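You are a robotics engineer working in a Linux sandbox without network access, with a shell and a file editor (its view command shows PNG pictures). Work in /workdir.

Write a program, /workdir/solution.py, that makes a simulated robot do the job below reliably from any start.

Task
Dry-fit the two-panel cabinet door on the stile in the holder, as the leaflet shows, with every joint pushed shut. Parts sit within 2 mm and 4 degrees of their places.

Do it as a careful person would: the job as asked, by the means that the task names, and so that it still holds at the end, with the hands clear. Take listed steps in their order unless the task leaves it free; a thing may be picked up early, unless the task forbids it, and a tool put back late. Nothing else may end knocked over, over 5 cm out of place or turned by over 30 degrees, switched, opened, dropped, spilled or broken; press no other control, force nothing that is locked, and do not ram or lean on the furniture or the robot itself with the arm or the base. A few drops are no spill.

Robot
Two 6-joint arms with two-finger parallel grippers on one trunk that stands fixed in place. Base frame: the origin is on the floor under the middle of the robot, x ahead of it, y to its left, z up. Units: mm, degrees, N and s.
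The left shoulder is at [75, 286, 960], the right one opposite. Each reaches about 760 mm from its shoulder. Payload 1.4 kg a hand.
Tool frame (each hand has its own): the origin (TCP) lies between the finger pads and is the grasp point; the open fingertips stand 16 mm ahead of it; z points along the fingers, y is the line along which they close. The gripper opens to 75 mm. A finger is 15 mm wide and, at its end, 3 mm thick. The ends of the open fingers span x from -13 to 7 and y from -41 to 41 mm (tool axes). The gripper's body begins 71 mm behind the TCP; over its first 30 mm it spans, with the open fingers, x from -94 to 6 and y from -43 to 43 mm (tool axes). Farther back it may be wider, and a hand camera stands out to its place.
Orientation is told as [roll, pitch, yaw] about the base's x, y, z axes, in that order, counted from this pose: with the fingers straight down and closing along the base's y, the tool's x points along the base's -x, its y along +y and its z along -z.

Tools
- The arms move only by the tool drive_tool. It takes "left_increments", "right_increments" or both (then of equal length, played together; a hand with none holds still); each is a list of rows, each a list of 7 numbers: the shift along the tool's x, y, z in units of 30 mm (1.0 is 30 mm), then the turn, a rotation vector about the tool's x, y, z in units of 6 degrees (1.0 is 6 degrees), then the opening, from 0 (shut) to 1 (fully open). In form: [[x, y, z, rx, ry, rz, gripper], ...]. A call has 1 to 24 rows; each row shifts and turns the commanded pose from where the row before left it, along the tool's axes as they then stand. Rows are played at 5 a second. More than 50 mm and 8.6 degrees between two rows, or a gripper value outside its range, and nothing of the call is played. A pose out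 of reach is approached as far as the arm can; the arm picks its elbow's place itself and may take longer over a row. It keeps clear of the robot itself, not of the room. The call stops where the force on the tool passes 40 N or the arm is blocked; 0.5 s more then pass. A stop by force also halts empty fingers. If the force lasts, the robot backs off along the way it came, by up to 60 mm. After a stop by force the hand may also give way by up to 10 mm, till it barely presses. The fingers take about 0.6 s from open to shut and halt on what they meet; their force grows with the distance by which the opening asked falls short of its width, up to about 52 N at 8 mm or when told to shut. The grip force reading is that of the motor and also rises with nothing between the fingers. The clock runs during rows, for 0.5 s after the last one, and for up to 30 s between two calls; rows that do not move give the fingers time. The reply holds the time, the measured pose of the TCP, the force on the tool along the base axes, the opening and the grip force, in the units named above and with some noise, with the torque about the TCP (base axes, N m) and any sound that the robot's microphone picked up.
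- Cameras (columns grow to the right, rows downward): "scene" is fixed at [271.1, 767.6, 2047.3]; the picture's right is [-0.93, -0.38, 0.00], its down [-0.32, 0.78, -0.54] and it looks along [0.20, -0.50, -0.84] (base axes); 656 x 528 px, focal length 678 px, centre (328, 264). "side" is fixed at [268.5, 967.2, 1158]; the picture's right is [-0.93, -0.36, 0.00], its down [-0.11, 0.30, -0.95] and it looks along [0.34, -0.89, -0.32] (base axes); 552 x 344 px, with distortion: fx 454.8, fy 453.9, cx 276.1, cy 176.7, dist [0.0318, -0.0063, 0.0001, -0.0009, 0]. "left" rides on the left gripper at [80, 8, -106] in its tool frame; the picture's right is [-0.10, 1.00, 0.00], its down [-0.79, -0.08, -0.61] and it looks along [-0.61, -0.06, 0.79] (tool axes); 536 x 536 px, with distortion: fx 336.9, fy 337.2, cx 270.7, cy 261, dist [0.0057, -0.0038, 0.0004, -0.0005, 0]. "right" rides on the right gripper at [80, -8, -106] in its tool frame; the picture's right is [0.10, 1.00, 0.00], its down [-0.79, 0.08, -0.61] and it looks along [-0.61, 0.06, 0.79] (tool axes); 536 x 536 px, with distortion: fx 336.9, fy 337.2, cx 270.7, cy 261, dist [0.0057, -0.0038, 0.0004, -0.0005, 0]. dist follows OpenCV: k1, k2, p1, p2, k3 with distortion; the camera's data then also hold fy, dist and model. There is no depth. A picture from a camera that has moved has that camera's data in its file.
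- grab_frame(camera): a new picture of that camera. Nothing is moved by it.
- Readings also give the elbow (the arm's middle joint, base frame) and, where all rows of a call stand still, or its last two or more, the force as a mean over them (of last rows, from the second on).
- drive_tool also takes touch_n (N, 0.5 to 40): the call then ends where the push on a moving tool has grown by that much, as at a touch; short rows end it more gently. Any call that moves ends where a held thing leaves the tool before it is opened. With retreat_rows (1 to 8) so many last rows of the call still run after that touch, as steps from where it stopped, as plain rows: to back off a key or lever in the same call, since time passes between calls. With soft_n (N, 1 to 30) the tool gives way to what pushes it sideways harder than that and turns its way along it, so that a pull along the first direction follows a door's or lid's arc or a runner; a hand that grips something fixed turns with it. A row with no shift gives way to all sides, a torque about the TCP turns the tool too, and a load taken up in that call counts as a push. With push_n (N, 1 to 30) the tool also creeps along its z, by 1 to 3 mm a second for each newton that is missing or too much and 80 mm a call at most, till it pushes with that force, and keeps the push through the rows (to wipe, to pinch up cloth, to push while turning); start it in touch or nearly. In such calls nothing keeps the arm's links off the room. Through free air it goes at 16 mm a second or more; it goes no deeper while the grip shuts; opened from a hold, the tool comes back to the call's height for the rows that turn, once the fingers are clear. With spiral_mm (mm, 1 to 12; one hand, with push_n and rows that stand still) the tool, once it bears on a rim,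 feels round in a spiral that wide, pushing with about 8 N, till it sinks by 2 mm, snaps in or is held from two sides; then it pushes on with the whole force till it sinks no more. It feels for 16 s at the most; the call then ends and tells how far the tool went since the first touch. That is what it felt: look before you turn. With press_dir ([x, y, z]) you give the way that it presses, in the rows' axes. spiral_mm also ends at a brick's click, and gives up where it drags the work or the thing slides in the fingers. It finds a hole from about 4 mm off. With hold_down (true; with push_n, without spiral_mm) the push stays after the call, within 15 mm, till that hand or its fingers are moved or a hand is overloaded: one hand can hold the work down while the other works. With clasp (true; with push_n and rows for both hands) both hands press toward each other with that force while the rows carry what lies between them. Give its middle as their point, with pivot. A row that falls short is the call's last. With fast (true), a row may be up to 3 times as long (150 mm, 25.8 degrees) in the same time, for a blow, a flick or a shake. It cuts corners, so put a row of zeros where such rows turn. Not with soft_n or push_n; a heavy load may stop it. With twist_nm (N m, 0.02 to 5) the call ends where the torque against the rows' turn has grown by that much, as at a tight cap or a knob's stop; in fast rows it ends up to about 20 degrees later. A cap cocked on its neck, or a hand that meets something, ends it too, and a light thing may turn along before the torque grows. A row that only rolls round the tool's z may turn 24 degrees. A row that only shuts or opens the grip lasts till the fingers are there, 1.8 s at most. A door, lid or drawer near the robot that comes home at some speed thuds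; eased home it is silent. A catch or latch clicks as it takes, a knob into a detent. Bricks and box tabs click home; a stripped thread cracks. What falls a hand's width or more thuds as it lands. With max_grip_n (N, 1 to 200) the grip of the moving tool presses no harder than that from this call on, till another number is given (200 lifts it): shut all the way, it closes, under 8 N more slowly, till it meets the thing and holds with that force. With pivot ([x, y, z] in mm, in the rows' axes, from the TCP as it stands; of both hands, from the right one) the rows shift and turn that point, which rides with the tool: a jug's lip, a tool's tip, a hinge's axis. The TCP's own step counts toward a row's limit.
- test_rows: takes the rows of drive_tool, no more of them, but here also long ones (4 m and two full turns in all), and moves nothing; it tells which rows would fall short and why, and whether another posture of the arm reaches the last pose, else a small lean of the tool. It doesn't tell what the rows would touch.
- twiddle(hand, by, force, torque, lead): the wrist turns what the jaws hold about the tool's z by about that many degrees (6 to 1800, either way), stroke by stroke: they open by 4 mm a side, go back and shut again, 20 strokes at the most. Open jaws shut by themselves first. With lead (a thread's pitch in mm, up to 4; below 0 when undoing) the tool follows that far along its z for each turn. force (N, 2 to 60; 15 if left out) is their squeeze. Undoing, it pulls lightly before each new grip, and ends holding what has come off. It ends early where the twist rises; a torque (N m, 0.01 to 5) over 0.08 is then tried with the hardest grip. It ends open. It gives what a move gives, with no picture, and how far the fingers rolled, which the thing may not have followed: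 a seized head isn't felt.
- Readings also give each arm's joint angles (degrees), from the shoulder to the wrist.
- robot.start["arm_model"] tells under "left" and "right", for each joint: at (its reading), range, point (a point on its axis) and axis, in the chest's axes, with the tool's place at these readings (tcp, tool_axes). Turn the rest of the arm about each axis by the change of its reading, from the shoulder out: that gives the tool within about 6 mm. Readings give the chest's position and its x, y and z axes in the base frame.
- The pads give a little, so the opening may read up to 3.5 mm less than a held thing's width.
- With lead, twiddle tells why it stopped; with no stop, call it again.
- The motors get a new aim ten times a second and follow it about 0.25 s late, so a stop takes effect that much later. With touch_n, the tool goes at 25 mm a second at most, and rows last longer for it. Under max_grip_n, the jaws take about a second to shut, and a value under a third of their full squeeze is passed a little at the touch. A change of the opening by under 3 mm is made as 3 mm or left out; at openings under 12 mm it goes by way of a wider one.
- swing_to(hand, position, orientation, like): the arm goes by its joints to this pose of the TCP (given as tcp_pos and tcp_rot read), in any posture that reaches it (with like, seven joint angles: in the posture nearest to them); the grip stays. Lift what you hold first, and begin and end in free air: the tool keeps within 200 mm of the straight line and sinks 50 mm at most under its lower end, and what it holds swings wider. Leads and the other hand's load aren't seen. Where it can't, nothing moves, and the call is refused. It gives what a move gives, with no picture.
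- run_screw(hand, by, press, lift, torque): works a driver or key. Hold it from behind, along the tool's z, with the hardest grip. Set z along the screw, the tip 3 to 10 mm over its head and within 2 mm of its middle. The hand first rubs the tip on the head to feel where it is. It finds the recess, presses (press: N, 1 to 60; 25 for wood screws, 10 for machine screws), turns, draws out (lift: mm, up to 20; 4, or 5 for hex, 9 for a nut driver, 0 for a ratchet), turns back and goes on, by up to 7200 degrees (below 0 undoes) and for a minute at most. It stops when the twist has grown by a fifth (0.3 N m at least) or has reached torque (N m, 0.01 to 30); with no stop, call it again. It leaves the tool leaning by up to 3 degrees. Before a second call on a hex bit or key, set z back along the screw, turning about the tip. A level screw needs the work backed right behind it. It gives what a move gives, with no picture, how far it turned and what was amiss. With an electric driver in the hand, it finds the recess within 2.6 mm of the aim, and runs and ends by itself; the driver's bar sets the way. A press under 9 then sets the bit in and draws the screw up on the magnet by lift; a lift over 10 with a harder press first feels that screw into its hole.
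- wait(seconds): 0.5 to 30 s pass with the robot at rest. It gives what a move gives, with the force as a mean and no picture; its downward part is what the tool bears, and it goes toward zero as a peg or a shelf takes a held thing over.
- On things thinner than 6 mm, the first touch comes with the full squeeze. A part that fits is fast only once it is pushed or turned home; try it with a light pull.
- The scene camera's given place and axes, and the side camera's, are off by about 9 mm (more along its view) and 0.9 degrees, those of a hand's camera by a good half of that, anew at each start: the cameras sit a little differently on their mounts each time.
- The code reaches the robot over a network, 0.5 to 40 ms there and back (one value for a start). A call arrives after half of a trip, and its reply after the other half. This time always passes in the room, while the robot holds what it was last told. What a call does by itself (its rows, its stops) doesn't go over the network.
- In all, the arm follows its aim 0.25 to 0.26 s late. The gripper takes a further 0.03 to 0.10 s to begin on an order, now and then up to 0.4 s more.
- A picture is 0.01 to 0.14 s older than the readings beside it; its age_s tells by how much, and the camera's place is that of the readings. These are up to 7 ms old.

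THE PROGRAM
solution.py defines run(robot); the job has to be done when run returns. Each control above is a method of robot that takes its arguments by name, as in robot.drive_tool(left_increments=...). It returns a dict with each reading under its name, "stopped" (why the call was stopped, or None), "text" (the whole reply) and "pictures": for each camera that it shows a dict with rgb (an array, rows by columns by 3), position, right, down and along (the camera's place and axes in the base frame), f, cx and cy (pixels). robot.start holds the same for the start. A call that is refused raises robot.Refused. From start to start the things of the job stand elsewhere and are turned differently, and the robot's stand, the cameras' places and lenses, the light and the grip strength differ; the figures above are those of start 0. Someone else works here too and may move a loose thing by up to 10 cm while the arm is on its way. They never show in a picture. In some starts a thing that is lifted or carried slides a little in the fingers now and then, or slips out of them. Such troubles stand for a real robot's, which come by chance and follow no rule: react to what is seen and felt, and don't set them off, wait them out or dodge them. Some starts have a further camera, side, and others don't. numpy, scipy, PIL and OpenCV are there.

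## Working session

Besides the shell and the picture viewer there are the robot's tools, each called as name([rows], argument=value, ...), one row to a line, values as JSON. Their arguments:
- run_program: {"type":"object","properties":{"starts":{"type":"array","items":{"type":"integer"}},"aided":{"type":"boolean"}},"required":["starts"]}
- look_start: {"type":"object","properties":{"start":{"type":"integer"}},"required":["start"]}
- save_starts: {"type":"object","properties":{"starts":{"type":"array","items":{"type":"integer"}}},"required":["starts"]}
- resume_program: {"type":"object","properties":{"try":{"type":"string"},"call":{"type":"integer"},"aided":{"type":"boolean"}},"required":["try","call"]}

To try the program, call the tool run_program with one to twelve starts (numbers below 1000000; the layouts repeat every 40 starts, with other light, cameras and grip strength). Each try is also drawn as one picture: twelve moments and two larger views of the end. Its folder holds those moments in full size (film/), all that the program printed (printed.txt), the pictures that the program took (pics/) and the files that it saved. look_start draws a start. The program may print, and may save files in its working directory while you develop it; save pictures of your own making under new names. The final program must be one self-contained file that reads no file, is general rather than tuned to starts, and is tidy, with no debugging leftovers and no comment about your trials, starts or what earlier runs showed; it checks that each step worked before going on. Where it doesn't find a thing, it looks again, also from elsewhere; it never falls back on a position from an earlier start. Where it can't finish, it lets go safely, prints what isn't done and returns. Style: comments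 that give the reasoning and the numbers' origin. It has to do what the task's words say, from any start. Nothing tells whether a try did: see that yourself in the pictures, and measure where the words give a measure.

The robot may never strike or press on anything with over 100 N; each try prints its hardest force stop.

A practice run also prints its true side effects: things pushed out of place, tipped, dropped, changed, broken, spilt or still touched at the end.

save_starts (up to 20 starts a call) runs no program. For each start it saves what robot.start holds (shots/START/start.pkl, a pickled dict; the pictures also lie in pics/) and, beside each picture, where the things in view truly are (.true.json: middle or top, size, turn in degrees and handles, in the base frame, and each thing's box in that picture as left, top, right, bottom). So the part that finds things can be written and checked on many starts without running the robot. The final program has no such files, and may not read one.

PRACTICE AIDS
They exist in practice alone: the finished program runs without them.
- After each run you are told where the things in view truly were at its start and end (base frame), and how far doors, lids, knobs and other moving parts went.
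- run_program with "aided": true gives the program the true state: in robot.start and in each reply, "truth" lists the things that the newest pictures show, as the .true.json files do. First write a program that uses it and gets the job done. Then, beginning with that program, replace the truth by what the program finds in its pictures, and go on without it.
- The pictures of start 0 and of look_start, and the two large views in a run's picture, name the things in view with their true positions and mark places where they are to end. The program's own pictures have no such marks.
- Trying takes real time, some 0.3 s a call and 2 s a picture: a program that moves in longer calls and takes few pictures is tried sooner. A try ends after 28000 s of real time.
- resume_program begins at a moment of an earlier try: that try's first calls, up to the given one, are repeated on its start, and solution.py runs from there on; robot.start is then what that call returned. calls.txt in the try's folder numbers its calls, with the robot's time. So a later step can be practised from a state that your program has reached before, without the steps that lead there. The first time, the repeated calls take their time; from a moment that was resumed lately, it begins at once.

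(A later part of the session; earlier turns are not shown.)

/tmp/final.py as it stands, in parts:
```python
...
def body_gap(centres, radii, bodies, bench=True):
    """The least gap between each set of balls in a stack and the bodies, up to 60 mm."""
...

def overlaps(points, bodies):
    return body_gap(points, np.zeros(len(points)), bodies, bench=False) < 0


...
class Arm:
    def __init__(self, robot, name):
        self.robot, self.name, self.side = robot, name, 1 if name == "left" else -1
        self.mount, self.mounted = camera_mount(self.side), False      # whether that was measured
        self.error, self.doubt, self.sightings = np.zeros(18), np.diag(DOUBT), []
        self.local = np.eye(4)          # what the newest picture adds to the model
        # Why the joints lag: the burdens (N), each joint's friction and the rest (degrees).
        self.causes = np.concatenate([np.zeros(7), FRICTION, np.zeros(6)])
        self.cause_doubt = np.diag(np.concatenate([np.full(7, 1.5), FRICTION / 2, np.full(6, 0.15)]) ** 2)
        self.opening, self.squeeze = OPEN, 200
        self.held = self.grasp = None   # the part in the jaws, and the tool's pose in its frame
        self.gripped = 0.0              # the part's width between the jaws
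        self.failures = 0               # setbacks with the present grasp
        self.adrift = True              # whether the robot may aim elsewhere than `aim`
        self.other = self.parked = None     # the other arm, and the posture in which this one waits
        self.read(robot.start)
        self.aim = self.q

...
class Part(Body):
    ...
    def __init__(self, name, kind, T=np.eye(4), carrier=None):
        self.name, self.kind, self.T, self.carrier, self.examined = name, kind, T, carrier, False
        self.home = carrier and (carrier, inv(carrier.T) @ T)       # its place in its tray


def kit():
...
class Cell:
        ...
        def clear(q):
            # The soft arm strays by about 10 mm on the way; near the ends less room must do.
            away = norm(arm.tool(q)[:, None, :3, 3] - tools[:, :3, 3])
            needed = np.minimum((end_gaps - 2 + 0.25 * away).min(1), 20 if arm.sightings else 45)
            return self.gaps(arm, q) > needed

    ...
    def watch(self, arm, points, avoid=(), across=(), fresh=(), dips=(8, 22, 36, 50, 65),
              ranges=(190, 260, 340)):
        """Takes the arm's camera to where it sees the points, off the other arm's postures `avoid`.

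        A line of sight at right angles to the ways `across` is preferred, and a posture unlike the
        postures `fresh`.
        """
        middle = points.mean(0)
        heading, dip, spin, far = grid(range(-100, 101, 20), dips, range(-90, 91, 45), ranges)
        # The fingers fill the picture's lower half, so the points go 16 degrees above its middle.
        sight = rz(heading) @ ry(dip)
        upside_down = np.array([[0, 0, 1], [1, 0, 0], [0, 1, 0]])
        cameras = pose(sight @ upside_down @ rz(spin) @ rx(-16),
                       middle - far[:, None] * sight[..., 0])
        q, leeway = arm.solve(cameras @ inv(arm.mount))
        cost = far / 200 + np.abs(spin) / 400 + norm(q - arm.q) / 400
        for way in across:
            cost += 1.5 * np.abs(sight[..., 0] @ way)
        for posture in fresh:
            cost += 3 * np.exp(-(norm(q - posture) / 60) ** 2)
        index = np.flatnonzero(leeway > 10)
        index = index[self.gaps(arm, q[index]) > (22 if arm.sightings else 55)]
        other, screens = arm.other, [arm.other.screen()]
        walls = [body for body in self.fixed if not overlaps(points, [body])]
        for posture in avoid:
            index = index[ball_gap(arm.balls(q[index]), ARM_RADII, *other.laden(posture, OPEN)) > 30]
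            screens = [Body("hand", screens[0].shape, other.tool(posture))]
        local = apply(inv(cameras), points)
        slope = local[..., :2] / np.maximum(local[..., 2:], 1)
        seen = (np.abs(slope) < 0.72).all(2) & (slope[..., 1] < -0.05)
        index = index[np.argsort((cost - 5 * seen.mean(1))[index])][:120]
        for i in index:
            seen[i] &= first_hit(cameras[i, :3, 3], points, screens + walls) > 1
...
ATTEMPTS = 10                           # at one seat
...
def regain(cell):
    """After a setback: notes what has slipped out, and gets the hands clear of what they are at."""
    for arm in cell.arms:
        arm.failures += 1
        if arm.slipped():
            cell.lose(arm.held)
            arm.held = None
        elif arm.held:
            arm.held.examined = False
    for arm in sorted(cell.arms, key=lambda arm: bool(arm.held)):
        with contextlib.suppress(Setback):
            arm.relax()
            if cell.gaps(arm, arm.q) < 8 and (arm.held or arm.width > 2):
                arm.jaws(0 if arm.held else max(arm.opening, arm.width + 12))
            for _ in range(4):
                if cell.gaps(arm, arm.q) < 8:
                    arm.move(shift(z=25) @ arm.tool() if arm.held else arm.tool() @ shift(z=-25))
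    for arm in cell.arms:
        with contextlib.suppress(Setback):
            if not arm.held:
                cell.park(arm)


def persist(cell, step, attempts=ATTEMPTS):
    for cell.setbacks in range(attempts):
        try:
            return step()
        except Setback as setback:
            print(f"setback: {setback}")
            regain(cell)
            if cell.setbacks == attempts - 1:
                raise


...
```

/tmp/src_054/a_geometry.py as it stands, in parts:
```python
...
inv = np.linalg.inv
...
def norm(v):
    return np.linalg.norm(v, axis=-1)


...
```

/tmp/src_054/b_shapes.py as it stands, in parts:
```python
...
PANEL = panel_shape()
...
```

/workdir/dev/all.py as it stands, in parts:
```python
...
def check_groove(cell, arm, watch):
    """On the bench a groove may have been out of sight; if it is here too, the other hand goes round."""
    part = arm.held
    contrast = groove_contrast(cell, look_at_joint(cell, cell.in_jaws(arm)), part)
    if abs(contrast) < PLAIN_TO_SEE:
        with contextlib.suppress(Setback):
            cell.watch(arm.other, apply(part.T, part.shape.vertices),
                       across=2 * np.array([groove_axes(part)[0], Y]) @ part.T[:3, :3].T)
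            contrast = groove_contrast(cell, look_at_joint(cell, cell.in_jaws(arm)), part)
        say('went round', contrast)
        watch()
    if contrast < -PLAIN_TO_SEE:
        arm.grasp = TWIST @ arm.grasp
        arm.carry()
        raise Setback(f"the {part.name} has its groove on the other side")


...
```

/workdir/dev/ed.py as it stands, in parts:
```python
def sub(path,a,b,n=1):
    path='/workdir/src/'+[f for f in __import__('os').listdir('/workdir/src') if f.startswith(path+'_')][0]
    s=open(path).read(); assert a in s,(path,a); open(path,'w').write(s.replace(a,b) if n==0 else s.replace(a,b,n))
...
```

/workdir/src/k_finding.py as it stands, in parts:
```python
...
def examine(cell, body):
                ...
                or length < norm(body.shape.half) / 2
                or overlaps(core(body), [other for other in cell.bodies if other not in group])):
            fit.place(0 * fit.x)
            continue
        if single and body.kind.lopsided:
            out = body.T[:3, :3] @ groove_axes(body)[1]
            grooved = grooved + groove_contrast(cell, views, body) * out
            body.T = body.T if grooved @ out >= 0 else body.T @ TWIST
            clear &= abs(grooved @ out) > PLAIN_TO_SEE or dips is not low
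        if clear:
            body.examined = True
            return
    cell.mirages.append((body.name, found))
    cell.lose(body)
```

```bash
cd /workdir; PYTHONPATH=dev python3 - <<'E'
from ed import *
sub('g','''        for posture in fresh:
            cost += 3 * np.exp(-(norm(q - posture) / 60) ** 2)
''','''        for posture in [*fresh] * 3 + arm.mishaps:
            cost += np.exp(-(norm(q - posture) / 60) ** 2)
''')
sub('g','''        A line of sight at right angles to the ways `across` is preferred, and a posture unlike the
        postures `fresh`.
''','''        A line of sight at right angles to the ways `across` is preferred, and a posture unlike the
        postures `fresh` and unlike those in which things went wrong.
''')
sub('g','''        walls = [body for body in self.fixed if not overlaps(points, [body])]
''','''        walls = [body for body in self.fixed if not overlaps(points, [body])] + [
            body for body in self.bodies
            if body.shape is PANEL and body.carrier and not overlaps(points, [body], 3)]
''')
sub('d','''def overlaps(points, bodies):
    return body_gap(points, np.zeros(len(points)), bodies, bench=False) < 0''','''def overlaps(points, bodies, margin=0):
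    return body_gap(points, np.zeros(len(points)), bodies, bench=False) < margin''')
sub('e','''        self.failures = 0               # setbacks with the present grasp
''','''        self.failures = 0               # setbacks with the present grasp
        self.mishaps = []               # its postures at the setbacks of the present step
''')
sub('l','''        arm.failures += 1
''','''        arm.failures += 1
        arm.mishaps.append(arm.q)
''')
sub('l','''def persist(cell, step, attempts=ATTEMPTS):
''','''def persist(cell, step, attempts=ATTEMPTS):
    """Tries a step again and again, each time from the state that its last setback has left."""
    for arm in cell.arms:
        arm.mishaps.clear()
''')
sub('j','''    """On the bench a groove may have been out of sight; if it is here too, the other hand goes round."""
''','''    """If the groove was out of sight on the bench, and is here too, the other hand goes round."""
''')
sub('j','''    if abs(contrast) < PLAIN_TO_SEE:
        with''','''    if abs(contrast) < PLAIN_TO_SEE and not part.groove_seen:
        with''')
sub('k','''            clear &= abs(grooved @ out) > PLAIN_TO_SEE or dips is not low
''','''            body.groove_seen = abs(grooved @ out) > PLAIN_TO_SEE
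            clear &= body.groove_seen or dips is not low
''')
sub('f','''        self.home = carrier and (carrier, inv(carrier.T) @ T)       # its place in its tray
''','''        self.home = carrier and (carrier, inv(carrier.T) @ T)       # its place in its tray
        self.groove_seen = False
''')
E
python3 dev/build.py /tmp/final.py; awk 'length>105{print FILENAME":"FNR": "length}' /tmp/final.py | tr '\n' ' '; echo; cat src/a_geometry.py src/b_shapes.py
```

```text
undefined set()
unused set()
  unused in plan_drag {'cost'}
3333 lines; long: 26
/tmp/final.py:734: 106 /tmp/final.py:1196: 107 /tmp/final.py:1239: 111 /tmp/final.py:1324: 107 /tmp/final.py:1667: 106 /tmp/final.py:1715: 110 /tmp/final.py:1726: 107 /tmp/final.py:1805: 111 /tmp/final.py:2051: 116 /tmp/final.py:2085: 111 /tmp/final.py:2087: 110 /tmp/final.py:2114: 108 /tmp/final.py:2136: 106 /tmp/final.py:2137: 109 /tmp/final.py:2141: 116 /tmp/final.py:2213: 106 /tmp/final.py:2281: 107 /tmp/final.py:2317: 106 /tmp/final.py:2374: 111 /tmp/final.py:2411: 108 /tmp/final.py:2525: 106 /tmp/final.py:2680: 107 /tmp/final.py:2691: 110 /tmp/final.py:2924: 110 /tmp/final.py:2936: 106 /tmp/final.py:3111: 108 
import contextlib
import copy
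import functools
import itertools
import re
import warnings

import cv2
import numpy as np
from scipy.optimize import least_squares
from scipy.sparse.csgraph import dijkstra
from scipy.spatial import ConvexHull
from scipy.spatial.transform import Rotation

# ---------------------------------------------------------------------------
# Poses: 4 x 4 matrices, millimetres and degrees
# ---------------------------------------------------------------------------

DEG = np.pi / 180
EYE = np.eye(3)
X, Y, Z = EYE
inv = np.linalg.inv
DOWN = np.diag([-1.0, 1.0, -1.0])       # the tool's axes at roll = pitch = yaw = 0


def turn(axis, angle):
    """Rotation by an angle, or by an array of angles, about base axis 0, 1 or 2."""
    angle = np.asarray(angle, float) * DEG
    i, j = (axis + 1) % 3, (axis + 2) % 3
    R = np.zeros(angle.shape + (3, 3))
    R[..., axis, axis] = 1
    R[..., i, i] = R[..., j, j] = np.cos(angle)
    R[..., j, i] = np.sin(angle)
    R[..., i, j] = -np.sin(angle)
    return R


def rx(angle):
    return turn(0, angle)


def ry(angle):
    return turn(1, angle)


def rz(angle):
    return turn(2, angle)


def pose(R=EYE, p=(0, 0, 0)):
    R, p = np.asarray(R, float), np.asarray(p, float)
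    T = np.zeros(np.broadcast_shapes(R.shape[:-2], p.shape[:-1]) + (4, 4))
    T[..., :3, :3], T[..., :3, 3], T[..., 3, 3] = R, p, 1
    return T


def shift(x=0.0, y=0.0, z=0.0):
    return pose(EYE, np.stack(np.broadcast_arrays(x, y, z), -1))


def apply(T, points):
    """Points (n x 3, or a single one) carried by a pose or by a stack of poses."""
    points = np.asarray(points, float)
    if points.ndim == 1:
        return T[..., :3, :3] @ points + T[..., :3, 3]
    return points @ np.swapaxes(T[..., :3, :3], -1, -2) + T[..., None, :3, 3]


def exp6(v):
    """The pose for a shift v[:3] and a rotation vector v[3:]."""
    v = np.asarray(v, float)
    R = Rotation.from_rotvec(v[..., 3:].reshape(-1, 3), degrees=True).as_matrix()
    return pose(R.reshape(v.shape[:-1] + (3, 3)), v[..., :3])


def log6(T):
    turned = Rotation.from_matrix(T[..., :3, :3].reshape(-1, 3, 3)).as_rotvec(degrees=True)
    return np.concatenate([T[..., :3, 3], turned.reshape(T.shape[:-2] + (3,))], -1)


def about(point, R):
    """The motion that turns the room by R about a point."""
    return pose(R, point - R @ point)


def norm(v):
    return np.linalg.norm(v, axis=-1)


def unit(v):
    return v / np.maximum(norm(v), 1e-9)[..., None]


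def angle_between(a, b):
    return np.arccos(np.clip((unit(a) * unit(b)).sum(-1), -1, 1)) / DEG


def grid(*axes):
    """Every combination of the given values, one array for each axis."""
    return [a.ravel().astype(float) for a in np.meshgrid(*axes, indexing="ij")]


# ---------------------------------------------------------------------------
# Shapes: convex pieces (what hides and what collides) and edges (what is seen)
# ---------------------------------------------------------------------------

TABLE = 740.0                           # height of the bench top
PLATE, BLOCKS = 12.0, 30.0              # heights of the holder's plate and of the blocks on it
MORTISES = (-157.5, 0.0, 157.5)         # along a stile, from its middle
BAYS = (-81.5, 81.5)                    # middles of the two panels along a stile


def corners(lo, hi):
    return np.array(list(itertools.product(*zip(lo, hi))), float)


def bounds(points):
    lo, hi = points.min(0), points.max(0)
    return (hi + lo) / 2, (hi - lo) / 2


class Shape:
    """Edges are kept as sample points, each with its tangent and the normals of its two faces."""

    def __init__(self, spacing=4.0, colour="wood"):
        self.spacing, self.colour = spacing, colour
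        self.hulls, self.planes, self.rows = [], [], []

    def solid(self, points):
        hull = ConvexHull(points)
        self.hulls.append(np.asarray(points, float)[hull.vertices])
        self.planes.append(np.unique(hull.equations.round(4), axis=0))
        return self

    def edge(self, a, b, n1, n2, into=(0, 0, 0)):
        """`into` points from the rim of a mortise or groove into that darker hollow."""
        a, b = np.array(a, float), np.array(b, float)
        count = max(round(norm(b - a) / self.spacing), 1)
        for t in (np.arange(count) + 0.5) / count:
            self.rows.append([a + t * (b - a), (b - a) / count, n1, n2, into])

    def box(self, lo, hi):
        ends = np.array([lo, hi], float)
        for k, u, v in itertools.product(range(3), (0, 1), (0, 1)):
            i, j = (k + 1) % 3, (k + 2) % 3
            a = ends[0].copy()
            a[i], a[j] = ends[u, i], ends[v, j]
            b = a.copy()
            b[k] = ends[1, k]
            self.edge(a, b, EYE[i] * (2 * u - 1), EYE[j] * (2 * v - 1))
        return self.solid(corners(lo, hi))

    def hollow(self, x0, x1, half_width, z):
        """The rim of a mortise or groove in the face at height z."""
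        normal = Z * np.sign(z)
        for side in (-1, 1):
            y = side * half_width
            self.edge((x0, y, z), (x1, y, z), normal, normal, -side * Y)
        for x, into in ((x0, X), (x1, -X)):
            self.edge((x, -half_width, z), (x, half_width, z), normal, normal, into)

    def done(self):
        rows = np.array(self.rows, float).reshape(-1, 5, 3)
        self.point, self.step, self.n1, self.n2, self.into = np.swapaxes(rows, 0, 1)
        self.vertices = np.vstack(self.hulls)
        self.middle, self.half = bounds(self.vertices)
        self.boxes = [bounds(hull) for hull in self.hulls]
        return self


def stile_shape():
    """x along the stile, y through its thickness, the mortises in the +z face."""
    shape = Shape().box((-180, -10, -22.5), (180, 10, 22.5))
    for x in MORTISES:
        shape.hollow(x - 10.4, x + 10.4, 4.25, 22.5)
    for x in BAYS:
        shape.hollow(x - 61.5, x + 61.5, 3.45, 22.5)
    return shape.done()


def rail_shape(width, grooves):
    """x across the rail, y through its thickness, z along it; a single groove is on +x."""
    shape, half = Shape(3.0), width / 2
    shape.solid(corners((-half, -10, -65), (half, 10, 65)))
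    for sx, sy in itertools.product((-1, 1), (-1, 1)):
        shape.edge((sx * half, sy * 10, -65), (sx * half, sy * 10, 65), sx * X, sy * Y)
        lip, floor = (3.45 * sy, sx * (half - 8.6)) if sx in grooves else (0, None)
        if lip:
            shape.edge((sx * half, lip, -65), (sx * half, lip, 65), sx * X, sx * X, -sy * Y)
        for sz in (-1, 1):
            z, end = 65 * sz, sz * Z
            shape.edge((0, sy * 10, z), (sx * half, sy * 10, z), sy * Y, end)
            shape.edge((sx * half, lip, z), (sx * half, sy * 10, z), sx * X, end)
            if lip:
                shape.edge((floor, lip, z), (sx * half, lip, z), end, end)
                shape.edge((floor, 0, z), (floor, lip, z), end, end)
    for z in (-65, 65):
        shape.hollow(-10.4, 10.4, 4.25, z)
    return shape.done()


def holder_shape():
    """The origin is where the middle of the seated stile is; the plate's top is 22.5 below."""
    shape, floor = Shape(5.0), -22.5
    shape.box((-197.5, -45, floor - PLATE), (197.5, 45, floor))
    for s in (-1, 1):
        x0, x1 = sorted((80.4 * s, 140 * s))
        shape.box((x0, 10.4, floor), (x1, 33.7, floor + BLOCKS))
        shape.box((x0, -33.7, floor), (x1, -10.4, floor + BLOCKS))
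        x0, x1 = sorted((181.2 * s, 195.4 * s))
        shape.box((x0, -30, floor), (x1, 30, floor + 15.8))
    return shape.done()


def lofted_shape(rings, spacing, colour):
    """A convex solid from a stack of polygons, each with the same number of corners."""
    ends = [np.tile(unit(a.mean(0) - b.mean(0)), (len(a), 1)) for a, b in (rings[:2], rings[:1:-1])]
    faces = [unit(np.cross(np.roll(a, -1, 0) - a, b - a)) for a, b in zip(rings, rings[1:])]
    faces = [ends[0], *faces, ends[1]]
    shape = Shape(spacing, colour).solid(np.vstack(rings))
    for k, ring in enumerate(rings):
        for i in range(len(ring)):
            shape.edge(ring[i], ring[(i + 1) % len(ring)], faces[k][i], faces[k + 1][i])
            if k + 1 < len(rings):
                shape.edge(ring[i], rings[k + 1][i], faces[k + 1][i - 1], faces[k + 1][i])
    return shape.done()


def tenon_shape():
    """20 x 8 x 39 mm, of eight-sided section, tapering by 1.3 mm toward both ends."""
    def ring(w, t, bevel, z):
        half = [(w, t - bevel), (w - bevel, t), (bevel - w, t), (-w, t - bevel)]
        return np.array([(s * x, s * y, z) for s in (1, -1) for x, y in half])

    return lofted_shape([ring(8.7, 2.8, 1.6, -19.5), ring(10, 4, 2.3, -16.8), ring(10, 4, 2.3, 16.8),
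                         ring(8.7, 2.8, 1.6, 19.5)], 2.0, "beech")


def panel_shape():
    """121 x 6 x 144 mm; over the last 4 mm all round, both faces slope to a 3 mm edge."""
    ring = np.array([(1, 0, -1), (-1, 0, -1), (-1, 0, 1), (1, 0, 1)])
    return lofted_shape([ring * (60.5 - inset, 0, 72 - inset) + y * Y
                         for y, inset in ((-3, 4), (-1.5, 0), (1.5, 0), (3, 4))], 4.0, "orange")


def leaflet_shape():
    """An A3 card that leans back by 30 degrees on a prop; the origin is on the bench."""
    shape = Shape(10.0, "white")
    rim = np.array([(-210, -96, 0), (210, -96, 0), (210, 52, 259), (-210, 52, 259)])
    face = unit(np.cross(rim[1] - rim[0], rim[2] - rim[1]))
    for a, b in zip(rim, np.roll(rim, -1, 0)):
        out = 0.01 * unit(np.cross(b - a, face))
        shape.edge(a, b, out + face, out - face)
    shape.solid(np.vstack([rim, rim - face])).done()
    shape.middle, shape.half = bounds(corners((-210, -96, 0), (210, 97, 265)))
    shape.boxes = [bounds(corners((-210, 0.57 * z - 96, 0), (210, 97 - z / 7, z + 22)))
                   for z in range(0, 250, 22)]
    return shape


def block_shape(size, colour=None):
    half = np.array(size) / 2
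    return Shape(colour=colour).box(-half, half).done()


STILE = stile_shape()
NARROW_RAIL = rail_shape(45, (1,))
WIDE_RAIL = rail_shape(56, (-1, 1))
HOLDER = holder_shape()
PANEL = panel_shape()
BLOCK = block_shape((116, 140, 18), "brown")
STAND = block_shape((150, 100, 26), "brown")
LEAFLET = leaflet_shape()
TENON = tenon_shape()


class Body:
    jammed = 0.0                        # if it sticks in a seat, how far it has to be lifted out

    def __init__(self, name, shape, T, carrier=None):
        self.name, self.shape, self.T = name, shape, T
        self.examined = False           # whether a hand's camera has seen it where it is now
        self.carrier = carrier          # the block or stand that it stands in
```

```bash
cd /workdir; cat src/c_vision.py | sed -n 36,250p; cat src/d_hand.py
```

```text
    def shows(self, points, border=3):
        uv = self.project(points)
        size = np.array(self.rgb.shape[1::-1])
        ahead = (points - self.T[:3, 3]) @ self.T[:3, 2] > 25
        return ahead & ((uv > border) & (uv < size - 1 - border)).all(-1)


def first_hit(eye, points, bodies, grow=-0.15):
    """Where each ray from the eye first meets a body; 1 is the place of the ray's point."""
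    first = np.full(len(points), np.inf)
    for body in bodies:
        back = inv(body.T)
        origin = apply(back, eye)
        rays = apply(back, points) - origin
        for planes in body.shape.planes:
            height = planes[:, :3] @ origin + planes[:, 3] - grow
            rate = rays @ planes[:, :3].T
            t = -height / np.where(np.abs(rate) < 1e-9, 1e-9, rate)
            enter = np.where(rate <= -1e-9, t, -np.inf).max(1)
            leave = np.where(rate > -1e-9, t, np.inf).min(1)
            first = np.where((enter < leave) & (enter > 0), np.minimum(first, enter), first)
    return first


class Edges:
    """The edge samples of one body that one view should show."""

    def __init__(self, view, body, scene):
        self.view, self.body = view, body
        shape, T, eye = body.shape, body.T, view.T[:3, 3]
        sight = unit(apply(inv(T), eye) - shape.point)
        facing1, facing2 = (sight * shape.n1).sum(1), (sight * shape.n2).sum(1)
        rim = shape.into.any(1)
        P = apply(T, shape.point)
        keep = (np.maximum(facing1, facing2) > np.where(rim, 0.2, 0.02)) & view.shows(P)
        # An edge within the outline goes if it is blunt, or if a face beside it is seen edge on.
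        blunt = ((shape.n1 * shape.n2).sum(1) > 0.39) & (norm(shape.n1 - shape.n2) > 0.1)
        least = np.minimum(facing1, facing2)
        keep &= (least <= 0) | ((least > 0.04) & ~blunt)
        index = np.flatnonzero(keep)
        solids = scene if body in scene else scene + [body]
        index = index[(first_hit(eye, P[index], solids) > 1)
                      & (first_hit(eye, P[index], view.screens, 0.8) > 1)]
        self.P, R = P[index], T[:3, :3]
        self.uv = view.project(self.P)
        along = view.project(self.P + shape.step[index] @ R.T) - self.uv
        self.normal = unit(along[:, ::-1] * [1, -1])
        self.rate = np.stack([((view.project(self.P + 0.1 * e) - self.uv) * self.normal).sum(1) * 10
                              for e in EYE], 1)
        # The normal is made to point off the wood: out of the outline, or into a hollow.
        outward = np.where(rim[index, None], shape.into[index], (shape.n1 + shape.n2)[index]) @ R.T
        flip = np.where((self.rate * outward).sum(1) < 0, -1, 1)[:, None]
        self.normal, self.rate = self.normal * flip, self.rate * flip
        self.outline = outline = least[index] <= 0
        beside = self.P + unit(self.rate) * (2.5 / np.maximum(norm(self.rate), 0.1))[:, None]
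        to_bench = (TABLE - eye[2]) / np.minimum(beside[:, 2] - eye[2], -1e-6)
        on_bench = (to_bench < 4) & np.isinf(first_hit(eye, beside, solids))
        self.darker_outside = rim[index] | (outline & on_bench & (shape.colour != "brown"))
        self.weight = np.minimum(norm(along) / 4, 1) * np.where(rim[index] | outline, 1.0, 0.6)

    def profiles(self, offsets):
        """Edge strength across each sample at the given offsets in pixels, and the gain there."""
        if not len(self.P):
            return np.zeros((2, 0, len(offsets)))
        where = (self.uv[:, None] + offsets[:, None] * self.normal[:, None]).astype(np.float32)
        gx, gy = [cv2.remap(g, where, None, cv2.INTER_LINEAR) for g in self.view.slopes]
        nx, ny = self.normal.T.astype(np.float32)[:, :, None, None]
        across = gx * nx + gy * ny
        strength = norm(across)
        wrong = norm(gy * nx - gx * ny) > 0.5 * strength
        wrong |= self.darker_outside[:, None] & (across[..., 0] + across[..., 1] > 0)
        faint = 1.8 if self.body.shape.colour == "brown" else 1       # dark wood on a dark bench
        return np.array([np.where(wrong, 0.1 * strength, strength),
                         faint * cv2.remap(self.view.gain, where, None, cv2.INTER_NEAREST)])


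class Freedom:
    """Views and bodies that may be off together: by spread @ x in a frame, with x ~ N(0, 1)."""

    def __init__(self, members, frame, spread, vital=True):
        spread = np.array(spread, float)
        self.members, self.frame = members, frame.copy()
        self.vital = vital              # a look is of no use unless it bears these members out
        self.spread = np.diag(spread)[:, spread > 0] if spread.ndim == 1 else spread
        self.x = np.zeros(self.spread.shape[1])

    def motion(self):
        return self.frame @ exp6(self.spread @ self.x) @ inv(self.frame)

    def jacobian(self, edges):
        sign = (edges.body in self.members) - (edges.view in self.members)
        R, origin = self.frame[:3, :3], self.frame[:3, 3]
        turning = np.cross(edges.P - origin, edges.rate) * DEG
        return sign * np.hstack([edges.rate @ R, turning @ R]) @ self.spread


def on_bench(body, mm, degrees):
    return Freedom([body], pose(EYE, body.T[:3, 3]), [mm, mm, 0, 0, 0, degrees])


def in_space(member, mm, degrees):
    return Freedom([member], member.T, [mm] * 3 + [degrees] * 3)


class Fit:
    """Moves the members of the freedoms to where the edges of `bodies` match the views best."""

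    STEP = 0.5                          # pixels between two samples of a profile
    CLUSTER = 0.2                       # neighbouring samples err together, so each counts less

    def __init__(self, views, bodies, scene, freedoms, reach=12):
        self.views, self.bodies, self.scene, self.freedoms = views, bodies, scene, freedoms
        self.origin = {m: m.T for f in freedoms for m in f.members}
        self.x = np.zeros(sum(len(f.x) for f in freedoms))
        self.rng = np.random.default_rng(0)
        while reach > 5:
            self.improve(reach, starts=40)
            reach = reach / 2.5
        self.improve(4)
        self.improve(2.5)

    def place(self, x):
        self.x, at = x, 0
        for member, T in self.origin.items():
            member.T = T
        for freedom in self.freedoms:
            freedom.x = x[at:at + len(freedom.x)]
            at += len(freedom.x)
            motion = freedom.motion()
            for member in freedom.members:
                member.T = motion @ member.T

    def improve(self, reach, starts=1):
        """One linearised round: find the peaks across all edges, then the x that meets most."""
        self.edges = [Edges(v, b, self.scene) for v in self.views for b in self.bodies]
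        offsets = np.arange(-int(reach) - 1, int(reach) + 1.01, self.STEP)
        profile, gain = np.concatenate([e.profiles(offsets) for e in self.edges], 1)
        weight = np.concatenate([e.weight for e in self.edges])
        size = len(self.x)
        self.matched, self.information, self.score = np.zeros(len(weight)), np.eye(size), 0.0
        if not len(weight):
            return
        J = np.vstack([np.hstack([f.jacobian(e) for f in self.freedoms] + [e.P[:, :0]])
                       for e in self.edges])
        peak_at, peak_trust = self.nearest_peaks(profile, gain, offsets)
        rows = np.arange(len(weight))

        def lookup(dx):
            moved = dx @ J.T
            column = np.clip((moved - offsets[0]) / self.STEP + 0.5, 0, len(offsets) - 1).astype(int)
            return peak_at[rows, column] - moved, peak_trust[rows, column] * weight

        def merit(dx, width):
            miss, trust = lookup(dx)
            prior = ((self.x + dx) ** 2).sum(1) / 2
            return (trust / (1 + (miss / width) ** 2)).sum(1) - prior / 0.6

        dx, widths = np.zeros((1, size)), (1.2, 0.8, 0.6, 0.5)
        if starts > 1 and size:
            # Starting guesses follow the prior, cut down to what the profiles can tell.
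            spread = np.eye(size) + J.T @ (J * weight[:, None]) / weight.sum() * 12 / reach ** 2
            dx = self.rng.normal(size=(1200, size)) @ np.linalg.cholesky(np.linalg.inv(spread)).T
            dx[0] = 0
            rank = merit(dx, 1 + reach / 12)
            rank[0] = np.inf
            dx = dx[np.argsort(-rank)[:starts]]
            widths = np.geomspace(1 + reach / 8, 0.7, 7)
        for width in widths:
            miss, trust = lookup(dx)
            w = trust / (1 + (miss / (1.5 * width)) ** 2) ** 2 * self.CLUSTER / width ** 2
            H = np.swapaxes(J * w[:, :, None], 1, 2) @ J + np.eye(size)
            dx = dx + np.linalg.solve(H, ((w * miss) @ J - self.x - dx)[..., None])[..., 0]
        merits = merit(dx, 0.9)
        best = int(np.argmax(merits))
        miss, trust = lookup(dx[best:best + 1])
        self.matched = (trust / (1 + (miss / 1.2) ** 4))[0]
        self.information, self.score = H[best], merits[best]
        self.place(self.x + dx[best])

    def nearest_peaks(self, profile, gain, offsets):
        """For each offset the most attractive peak near it, and how far to trust that peak."""
        left, mid, right = profile[:, :-2], profile[:, 1:-1], profile[:, 2:]
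        height = np.where((mid >= left) & (mid > right) & (mid > 2), mid * gain[:, 1:-1], 0)
        place = offsets[1:-1] + self.STEP / 2 * (left - right) / np.minimum(left - 2 * mid + right,
                                                                            -1e-6)
        # Wood grain gives slopes of up to about 5 levels a pixel, true edges mostly over 12.
        trust = np.minimum(height / 12, 1) ** 1.5 * np.sqrt(
            height / np.maximum(cv2.dilate(height, np.ones((1, 13))), 1e-6))
        order = np.argsort(-height, axis=1)[:, :min(2 + len(offsets) // 10, 10)]
        place, trust = (np.take_along_axis(a, order, 1)[:, None] for a in (place, trust))
        pick = (trust / (1.5 + np.abs(place - offsets[:, None]))).argmax(2)
        return (np.take_along_axis(place[:, 0], pick, 1), np.take_along_axis(trust[:, 0], pick, 1))

    def support(self, bodies=None, view=None):
        """The share of the expected edge length that was found, and that length in samples."""
        found = expected = at = 0
        for e in self.edges:
            if (bodies is None or e.body in bodies) and view in (None, e.view):
                found += self.matched[at:at + len(e.weight)].sum()
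                expected += e.weight.sum()
            at += len(e.weight)
        return found / max(expected, 1e-6), expected

    def evidence(self, bodies):
        """Edge found less edge missed, for telling rival poses of the bodies apart."""
        share, length = self.support(bodies)
        return (share - 0.4) * length

    def covariance(self, freedom):
        """Of the freedom's shift and turn, in its own frame."""
        at = sum(len(f.x) for f in self.freedoms[:self.freedoms.index(freedom)])
        part = slice(at, at + len(freedom.x))
        return freedom.spread @ np.linalg.inv(self.information)[part, part] @ freedom.spread.T


# ---------------------------------------------------------------------------
# The robot's own shape and kinematics; side is +1 for the left arm, -1 for the right
# ---------------------------------------------------------------------------

# Joint ranges and link lengths are those of robot.start["arm_model"], without its idle joint;
# the elbow is not taken past straight, nor the wrist to where its axes line up.
LOW = np.array([-148, -88, 16, -88, 10, -118.0])
HIGH = np.array([173, 118, 175, 88, 170, 118.0])
LOWEST, HIGHEST = LOW - (0, 0, 0, 0, 7, 0), HIGH + (0, 0, 0, 0, 7, 0)        # for their aims
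UPPER_ARM, FOREARM, ELBOW_CRANK, WRIST = 264.0, 245.0, 60.0, 74.2
TOOL = np.array([44.0, 0, 166])         # from where the last two axes cross to the TCP
OPEN = 75.0
PINCH = np.array([0, 0, 9.0])           # middle of the fingertips' bearing, in the tool's frame
FINGERTIP = np.array([5.0, 1.63, 16])   # the tip's corner nearest the camera, off the pad's face


def links(side, q):
    """The frames after each joint, and lastly the tool's, for angles q (... x 6)."""
    q = np.moveaxis(np.asarray(q, float), -1, 0)
    frames = [pose(rz(-side * q[0]), (60, 300 * side, 960))]
    for R, step in ((ry(q[1]), (20, 0, 0)), (ry(q[2]), (0, 0, UPPER_ARM)),
                    (ry(q[3]), (-ELBOW_CRANK, 0, FOREARM)),
                    (rx(side * (90 - q[4])), (0, 0, WRIST)),
                    (rz(-side * q[5]), (0, 0, 0)), (EYE, TOOL)):
        frames.append(frames[-1] @ pose(R, step))
    return frames


def forward(side, q):
    return links(side, q)[-1]


def inverse(side, T):
    """The one set of angles for each pose, and how many mm the arm could stretch farther."""
    R = T[..., :3, :3]
    w = T[..., :3, 3] - R @ TOOL - (60, 300 * side, 960)
    heading = np.arctan2(w[..., 1], w[..., 0])
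    M = rz(-heading / DEG) @ R
    pitch = (np.arctan2(M[..., 0, 2], M[..., 2, 2]) + 1) % (2 * np.pi) - 1
    out = norm(w[..., :2]) - 20 - WRIST * np.sin(pitch)
    up = w[..., 2] - WRIST * np.cos(pitch)
    fore, span = np.hypot(FOREARM, ELBOW_CRANK), np.hypot(out, up)
    # The elbow keeps a bend of 9 degrees: a straight arm can no longer be steered along itself.
    bend = np.arccos(np.clip((span ** 2 - UPPER_ARM ** 2 - fore ** 2) / (2 * UPPER_ARM * fore),
                             -1, np.cos(9 * DEG)))
    q2 = np.arctan2(out, up) - np.arctan2(fore * np.sin(bend), UPPER_ARM + fore * np.cos(bend))
    q3 = bend + np.arctan2(ELBOW_CRANK, FOREARM)
    q5 = np.pi / 2 + side * np.arcsin(np.clip(M[..., 1, 2], -1, 1))
    q6 = -side * np.arctan2(M[..., 1, 0], M[..., 1, 1])
    q = np.stack([-side * heading, q2, q3, pitch - q2 - q3, q5, q6], -1)
    return q / DEG, UPPER_ARM + fore - 2 - span


def torques(side, q, points, force):
    """What each joint bears (N m) when the arm exerts a force at a point, or at each of several."""
    frames = links(side, q)
    ways = (-side * Z, Y, Y, Y, -side * X, -side * Z)
    axes = np.array([f[:3, :3] @ way for f, way in zip(frames, ways)])
    levers = points[..., None, :] - np.array([f[:3, 3] for f in frames[:6]])
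    return (np.cross(axes, levers) * force[..., None, :]).sum(-1) / 1000


def camera_mount(side):
    """The hand camera's nominal pose in the tool's frame."""
    u, _, v = np.linalg.svd([[-0.10 * side, -0.79, -0.61], [1, -0.08 * side, -0.06 * side],
                             [0, -0.61, 0.79]])
    return pose(u @ v, (80, 8 * side, -106))


# A finger in slices: z, then from and to along x, then its two faces off the pad's plane.
FINGER = np.array([[16, -6, 5, 0, 3.2], [0, -12, 5.5, 0, 5.5], [-22, -30, 6, 0.5, 13],
                   [-42, -56, 6, 2, 21], [-60, -90, 6, 3, 23]])


@functools.lru_cache(maxsize=None)
def hand_shape(opening):
    """The gripper as it hides things from a camera: two fingers, their rack and the motors."""
    shape = Shape()
    for sign in (-1, 1):
        slices = [corners((x0, sign * (opening / 2 + y0), z), (x1, sign * (opening / 2 + y1), z))
                  for z, x0, x1, y0, y1 in FINGER]
        for a, b in zip(slices, slices[1:]):
            shape.solid(np.vstack([a, b]))
    shape.solid(corners((-92, -44, -86), (5, 44, -62)))
    return shape.solid(corners((-78, -34, -270), (-10, 34, -86))).done()


# What else of the robot may hide the bench: the links, each with its number, and the fixed parts.
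LINK_SCREENS = [(1, Shape().solid(corners((-34, -42, 0), (34, 42, 290))).done()),
                (2, Shape().solid(corners((-92, -38, -10), (-22, 38, 280))).done())]
TRUNK = [Body("trunk", Shape().solid(corners(lo, hi)).done(), np.eye(4)) for lo, hi in (
    ((-135, -450, 800), (140, 450, 860)), ((-95, -40, 860), (-10, 40, 1600)),
    ((25, 265, 860), (95, 335, 960)), ((25, -335, 860), (95, -265, 960)))]


def hand_balls():
    """The gripper as it collides: rows of x, y, z, radius and the way it moves as the jaws open.

    All but the fingers are a few mm too big, as they need more leeway than the fingertips.
    """
    balls = []
    for z in (14.4, 11, 7, 3, -2, -8, -15, -23, -32, -42, -52):
        x0, x1, y0, y1 = (np.interp(-z, -FINGER[:, 0], column) for column in FINGER.T[1:])
        r = (y1 - y0) / 2
        for x in np.linspace(x0 + r, x1 - r, 4 if z > -40 else 6):
            balls += [(x, sign * (y0 + r), z, r, sign) for sign in (-1, 1)]
    balls += [(x, y, -75, 17, 0) for x, y in zip(*grid(np.linspace(-80, -8, 5), (-32, -11, 11, 32)))]
    balls += [(-44, 0, z, 36, 0) for z in (-105, -135, -166)] + [(-82, 0, -95, 20, 0)]
    balls += [(x, 0, -125 + x / 10, 9, 0) for x in range(0, 80, 12)]        # the camera's rod
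    return np.array(balls + [(86, 0, -114, 24, 0)])                          # the camera


HAND_BALLS = hand_balls()
FINGER_BALLS = HAND_BALLS[:, 4] != 0
# The rest of the arm: the number of the link, then x, y, z and radius in its frame.
LINK_BALLS = np.array([(1, 0, 0, z, 48) for z in (90, 150, 210, 264)]
                      + [(2, -60, 0, z, 46) for z in (30, 85, 140, 195, 245)]
                      + [(3, -25, 0, 35, 45), (3, -62, 0, 74, 38)])
ARM_RADII = np.concatenate([HAND_BALLS[:, 3], LINK_BALLS[:, 4]])


def hand_centres(T, opening):
    spread = np.asarray(opening)[..., None, None] / 2 * np.outer(HAND_BALLS[:, 4], Y)
    return apply(T, HAND_BALLS[:, :3] + spread)


def box_gaps(centres, radii, T, half):
    """How far balls stay off a box."""
    over = np.abs((centres - T[:3, 3]) @ T[:3, :3]) - half
    return norm(np.maximum(over, 0)) + np.minimum(over.max(-1), 0) - radii


def ball_gap(a, a_radii, b, b_radii):
    """The least gap between two sets of balls, or between stacks of such sets."""
    squares = ((a * a).sum(-1)[..., :, None] + (b * b).sum(-1)[..., None, :]
               - 2 * a @ np.swapaxes(b, -1, -2))
    return (np.sqrt(np.maximum(squares, 0)) - a_radii[:, None] - b_radii).min((-1, -2))


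def body_gap(centres, radii, bodies, bench=True):
    """The least gap between each set of balls in a stack and the bodies, up to 60 mm."""
    gap = np.minimum((centres[..., 2] - TABLE - radii).min(-1) if bench else 60, 60)
    gap = gap + np.zeros(centres.shape[:-2])
    flat, radii = centres.reshape(-1, *centres.shape[-2:]), np.asarray(radii, float)
    for body in bodies if len(flat) else ():
        near = box_gaps(flat, radii, body.T @ shift(*body.shape.middle), body.shape.half)
        sets, balls = np.nonzero(near < gap.reshape(-1, 1))
        for middle, half in body.shape.boxes:
            found = box_gaps(flat[sets, balls], radii[balls], body.T @ shift(*middle), half)
            least = gap.flatten()
            np.minimum.at(least, sets, found)
            gap = least.reshape(gap.shape)
    return gap


def overlaps(points, bodies, margin=0):
    return body_gap(points, np.zeros(len(points)), bodies, bench=False) < margin
```

```bash
cd /workdir; sed -n 60,310p src/e_arm.py
```

```text
        return self.held and self.width < self.gripped - 4.5

    def carry(self):
        if self.held:
            self.held.T = self.tool() @ inv(self.grasp)

    # -- where the arm is

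    def model(self, q, error):
        return (exp6(error[..., 6:12]) @ forward(self.side, q + error[..., :6])
                @ exp6(error[..., 12:]))

    def tool(self, q=None):
        return self.local @ self.model(self.q if q is None else q, self.error)

    def solve(self, T):
        """The readings at which the tool is truly at T, and the leeway (mm) left to the limits."""
        T = inv(self.local @ exp6(self.error[6:12])) @ T @ inv(exp6(self.error[12:]))
        q, stretch = inverse(self.side, T)
        q = q - self.error[:6]
        return q, np.minimum(stretch, 2 * np.minimum(q - LOW, HIGH - q).min(-1))

    def balls(self, q=None, opening=None):
        q = self.q if q is None else q
        base = self.local @ exp6(self.error[6:12])
        frames = links(self.side, q + self.error[:6])
        rest = np.stack([apply(base @ frames[int(n)], p) for n, *p, _ in LINK_BALLS], -2)
        hand = hand_centres(self.tool(q), self.width if opening is None else opening)
        return np.concatenate([hand, rest], -2)

    def laden(self, q, opening):
        """The balls of the arm and of what it holds, and their radii."""
        if not self.held:
            return self.balls(q, opening), ARM_RADII
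        kind = self.held.kind
        return (np.vstack([self.balls(q, opening), apply(self.tool(q) @ inv(self.grasp), kind.balls)]),
                np.concatenate([ARM_RADII, kind.radii]))

    def screen(self):
        return Body("hand", hand_shape(round(self.width)), self.tool())

    def link_screens(self):
        frames = [exp6(self.error[6:12]) @ frame for frame in links(self.side, self.q + self.error[:6])]
        return [Body("link", shape, frames[number]) for number, shape in LINK_SCREENS]

    def camera_doubt(self):
        """The spread of the camera's pose, in its own frame."""
        camera = self.model(self.q, self.error) @ self.mount
        moved = self.model(self.q, self.error + 0.01 * self.doubt.T) @ self.mount
        spread = log6(inv(camera) @ moved).T / 0.01
        return np.linalg.cholesky(spread @ spread.T + np.diag(WOBBLE ** 2))

    def learn(self, camera, covariance):
        """Refits the model to all sightings of the camera's true pose, this one included."""
        weight = np.linalg.inv(np.linalg.cholesky(covariance + np.diag(WOBBLE ** 2)))
        self.sightings = self.sightings[:8] + self.sightings[8:][-50:] + [(self.q, camera, weight)]
        q, seen, weights = map(np.array, zip(*self.sightings))

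        def misses(error):
            off = log6(inv(self.model(q, error[..., None, :]) @ self.mount) @ seen)
            return (weights @ off[..., None])[..., 0]

        for _ in range(3):
            miss = misses(self.error)
            J = ((misses(self.error + np.diag(0.01 * DOUBT)) - miss) / 0.01).reshape(18, -1).T
            trust = np.repeat(1 / (1 + (miss ** 2).sum(1) / 30), 6)[:, None]
            H = J.T @ (trust * J) + np.eye(18)
            step = np.linalg.solve(H, (trust * J).T @ miss.ravel() + self.error / DOUBT)
            self.error = self.error - DOUBT * step
        self.doubt = DOUBT[:, None] * np.linalg.cholesky(np.linalg.inv(H))

    def fix(self, camera):
        self.local = camera @ inv(self.model(self.q, self.error) @ self.mount)

    # -- moving

    def play(self, aims, **options):
        """Sends the joints' aims as rows. After a stop the robot aims at where it stands."""
        aims = np.vstack([self.aim, aims])
        poses = forward(self.side, aims)
        steps = log6(inv(poses[:-1]) @ poses[1:])
        pieces = np.maximum(norm(steps[:, :3]) / 48, norm(steps[:, 3:]) / 8.2).astype(int) + 1
        aims = np.vstack([np.linspace(a, b, n + 1)[1:] for a, b, n in zip(aims, aims[1:], pieces)])
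        poses = forward(self.side, np.vstack([self.aim, aims[:24]]))
        steps = log6(inv(poses[:-1]) @ poses[1:]) / (30, 30, 30, 6, 6, 6)
        rows = np.column_stack([steps, np.full(len(steps), self.opening / OPEN)])
        try:
            reply = self.robot.drive_tool(**{f"{self.name}_increments": rows.tolist()}, **options)
        except self.robot.Refused as refusal:
            raise Setback(f"the {self.name} arm refused to move: {refusal}") from None
        self.aim = aims[:24][-1]
        self.read(reply)
        self.other.read(reply)
        if reply["stopped"]:
            self.aim, self.adrift = self.q, False
            raise Setback(f"the {self.name} arm was stopped: {reply['stopped']}")
        if short := re.search(r"out of reach\D*row (\d+)", reply["text"]):     # the call ended there
            self.aim, self.adrift = aims[int(short[1]) - 1], True
            if norm(self.aim - aims[-1]) > 3:
                raise Setback(f"the {self.name} arm fell short")
        elif len(aims) > 24:
            self.play(aims[24:], **options)

    def anchor(self):
        """Rows only tell steps, so the robot is told in full the pose that it is to aim at."""
        aim = np.clip(self.aim_for(self.q), LOWEST, HIGHEST)
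        T = forward(self.side, aim)
        with warnings.catch_warnings():
            warnings.simplefilter("ignore")
            angles = Rotation.from_matrix(T[:3, :3] @ DOWN).as_euler("xyz", degrees=True)
        with contextlib.suppress(self.robot.Refused):
            reply = self.robot.swing_to(hand=self.name, position=T[:3, 3].tolist(),
                                        orientation=angles.tolist())
            self.aim, self.adrift = aim, False
            self.read(reply)

    def glide(self, aims, speed=30.0, rest=1):
        """Through the given aims at up to `speed` mm a row, starting and ending gently."""
        aims = np.vstack([self.aim, np.clip(aims, LOWEST, HIGHEST)])
        fine = np.vstack([np.linspace(a, b, 8, endpoint=False) for a, b in zip(aims, aims[1:])]
                         + [aims[-1]])
        poses = forward(self.side, fine)
        steps = log6(inv(poses[:-1]) @ poses[1:])
        length = np.maximum(norm(steps[:, :3]), 5 * norm(steps[:, 3:])) / speed
        way = np.concatenate([[0], np.cumsum(length + 1e-9)])
        count = int(np.ceil(way[-1] + min(2.0, way[-1])))
        pace = np.minimum(np.minimum(np.arange(count), np.arange(count)[::-1]) + 1, 3)
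        marks = np.cumsum(pace) / pace.sum() * way[-1]
        rows = np.column_stack([np.interp(marks, way, column) for column in fine.T])
        self.play(np.vstack([rows] + [rows[-1]] * rest))

    def lead(self, q, force, point=PINCH):
        """How far the aims must be ahead of the joints to exert a force at a point of the tool."""
        q = q + self.error[:6]
        return torques(self.side, q, apply(forward(self.side, q), point), force) / STIFFNESS

    def lags(self, q, travel):
        """What each cause adds to the joints' lag, when they have just travelled to q."""
        frames = np.array(links(self.side, q))[BURDENS[:, 0]]
        points = apply(frames, BURDENS[:, None, 1:])[:, 0]
        sags = torques(self.side, q, points, Z) * (np.arange(6) <= BURDENS[:, :1]) / STIFFNESS
        return np.hstack([sags.T, np.diag(np.tanh(travel / 0.15)), np.eye(6)])

    def aim_for(self, q, travel=np.zeros(6)):
        """The aims at which the joints come to rest at q, in free air."""
        load = self.lead(q, Z * self.held.kind.weight, inv(self.grasp)[:3, 3]) if self.held else 0
        return q + self.lags(q, travel) @ self.causes + load

    def learn_lag(self, q, travel):
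        """A Kalman step on what the joints have fallen short of q; wild misses count little."""
        H, miss = self.lags(q, travel), q - self.q
        P = self.cause_doubt + np.diag([0] * 13 + [0.03 ** 2] * 6)
        # The robot's own solution for the joints is a millimetre or so off, more than that when
        # it is put in degrees of a stretched arm.
        slack = inverse(self.side, pose(EYE, 1.5 * EYE) @ forward(self.side, q))[0] - q
        S = H @ P @ H.T + np.diag((0.7 * FRICTION) ** 2) + slack.T @ slack
        gain = P @ H.T @ np.linalg.inv(S) / (1 + miss @ np.linalg.solve(S, miss) / 40)
        self.causes, self.cause_doubt = self.causes + gain @ miss, P - gain @ H @ P

    def give(self, q):
        """How many mm the aim has to go down for each newton of a push, in a stack of postures."""
        ahead = self.tool(q[..., None, :] + np.eye(6))[..., 2, 3] - self.tool(q)[..., None, 2, 3]
        return (ahead ** 2 / DEG / 1000 / STIFFNESS).sum(-1)

    def through(self, path, speed=30.0, free=False, force=0 * Z, point=PINCH):
        """Takes the joints through a path of readings, bearing with a force on what they meet.

        If the path ends in `free` air, it teaches how the joints lag.
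        """
        if free and self.adrift:
            self.anchor()
        travels = np.diff([self.q, *path], axis=0)
        self.glide([self.aim_for(q, travel) + self.lead(q, force, point)
                    for q, travel in zip(path, travels)], speed)
        if free and (self.adrift or norm((self.tool(path[-1]) - self.tool())[:3, 3]) > 14):
            say('ADRIFT', self.name, log6(inv(self.tool(path[-1])) @ self.tool()))
            self.anchor()
            self.glide([self.aim_for(path[-1])])
        elif free:
            log_lag(self, path[-1], travels[-1])
            self.learn_lag(path[-1], travels[-1])

    def straight(self, T, all_the_way=True):
        """The readings along a straight line from here to T, or as far as the arm reaches."""
        start = self.tool()
        way = log6(inv(start) @ T)
        count = int(max(norm(way[:3]) / 12, norm(way[3:]) / 4)) + 1
        path, leeway = self.solve(start @ exp6(np.linspace(0, way, count + 1)[1:]))
        reached = np.logical_and.accumulate(leeway > -3)
        if not reached[-1 if all_the_way else 0]:
            raise NoWay(f"the {self.name} arm does not reach")
        return list(path[reached])

    def move(self, T, speed=12.0, **options):
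        self.through(self.straight(T), speed, **options)

    def retreat(self, T):
        self.through(self.straight(T, False), 12)

    def settle(self, T, within=1.2, tries=4, points=(PINCH,), free=True):
        """Moves to T and nudges until some points of the tool are there: the joints stick and slip."""
        self.move(T, 12 if free else 3, free=free)
        goal, _ = self.solve(T)  # dev
        for attempt in range(tries):
            miss = norm((apply(self.tool(), points) - apply(T, points)) * (1, 1, 0.5)).max()
            if miss < within:
                break
            if miss > 6: say('FAR', attempt, self.name, log6(inv(T) @ self.tool()), goal - self.q, self.force)
            if miss > 8 and attempt > 1:
                raise Setback(f"something holds the {self.name} arm back")
            nudge = exp6(0.8 * log6(inv(self.tool()) @ T))
            before = self.q  # dev
            self.glide([inverse(self.side, forward(self.side, self.aim) @ nudge)[0]])
            log_lag(self, goal, self.q - before, 'nudge')

    def shove(self, travel, force, point=PINCH, aside=0 * Z, sway=1.0):
        """Pushes down through a point of the tool, on something that may give by `travel`.

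        The push swings round the vertical, as the joints' friction would else cant the part;
        `sway` scales that swing across the door.
        """
        q, _ = self.solve(shift(z=-np.linspace(0, travel, 24)) @ self.tool())
        give = self.give(q[-1])
        force = min(force, LONGEST_LEAD / give)
        ramp = int(force * give / 40) + 1
        down = np.interp(range(24), (-1, ramp, 22 - ramp, 22), (0, force, force, 2))
        swing = np.interp(range(24), (ramp - 1, 20 - ramp, 22 - ramp), (0, 1, 0))[:, None]
        circle = rz(65 * np.arange(24))[..., 0] * (sway, 1, 0)
        forces = swing * (min(force / 3, 2 + force / 12) * circle + aside) - np.outer(down, Z)
        with contextlib.suppress(Setback):
            self.play(np.clip(q + self.aim_for(q[-1]) - q[-1] + self.lead(q[-1], forces, point),
                              LOWEST, HIGHEST))
        self.adrift |= force * give > 100       # the robot does not follow aims so far ahead exactly
        self.relax(-Z, point)

    def relax(self, force=0 * Z, point=PINCH):
        self.glide([self.aim_for(self.q) + self.lead(self.q, force, point)])

    def jaws(self, opening, squeeze=200):
        self.opening, options = float(np.clip(opening, 0, OPEN)), {}
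        if squeeze != self.squeeze:
            self.squeeze = options["max_grip_n"] = squeeze
        self.play([self.aim] * 3, **options)
```

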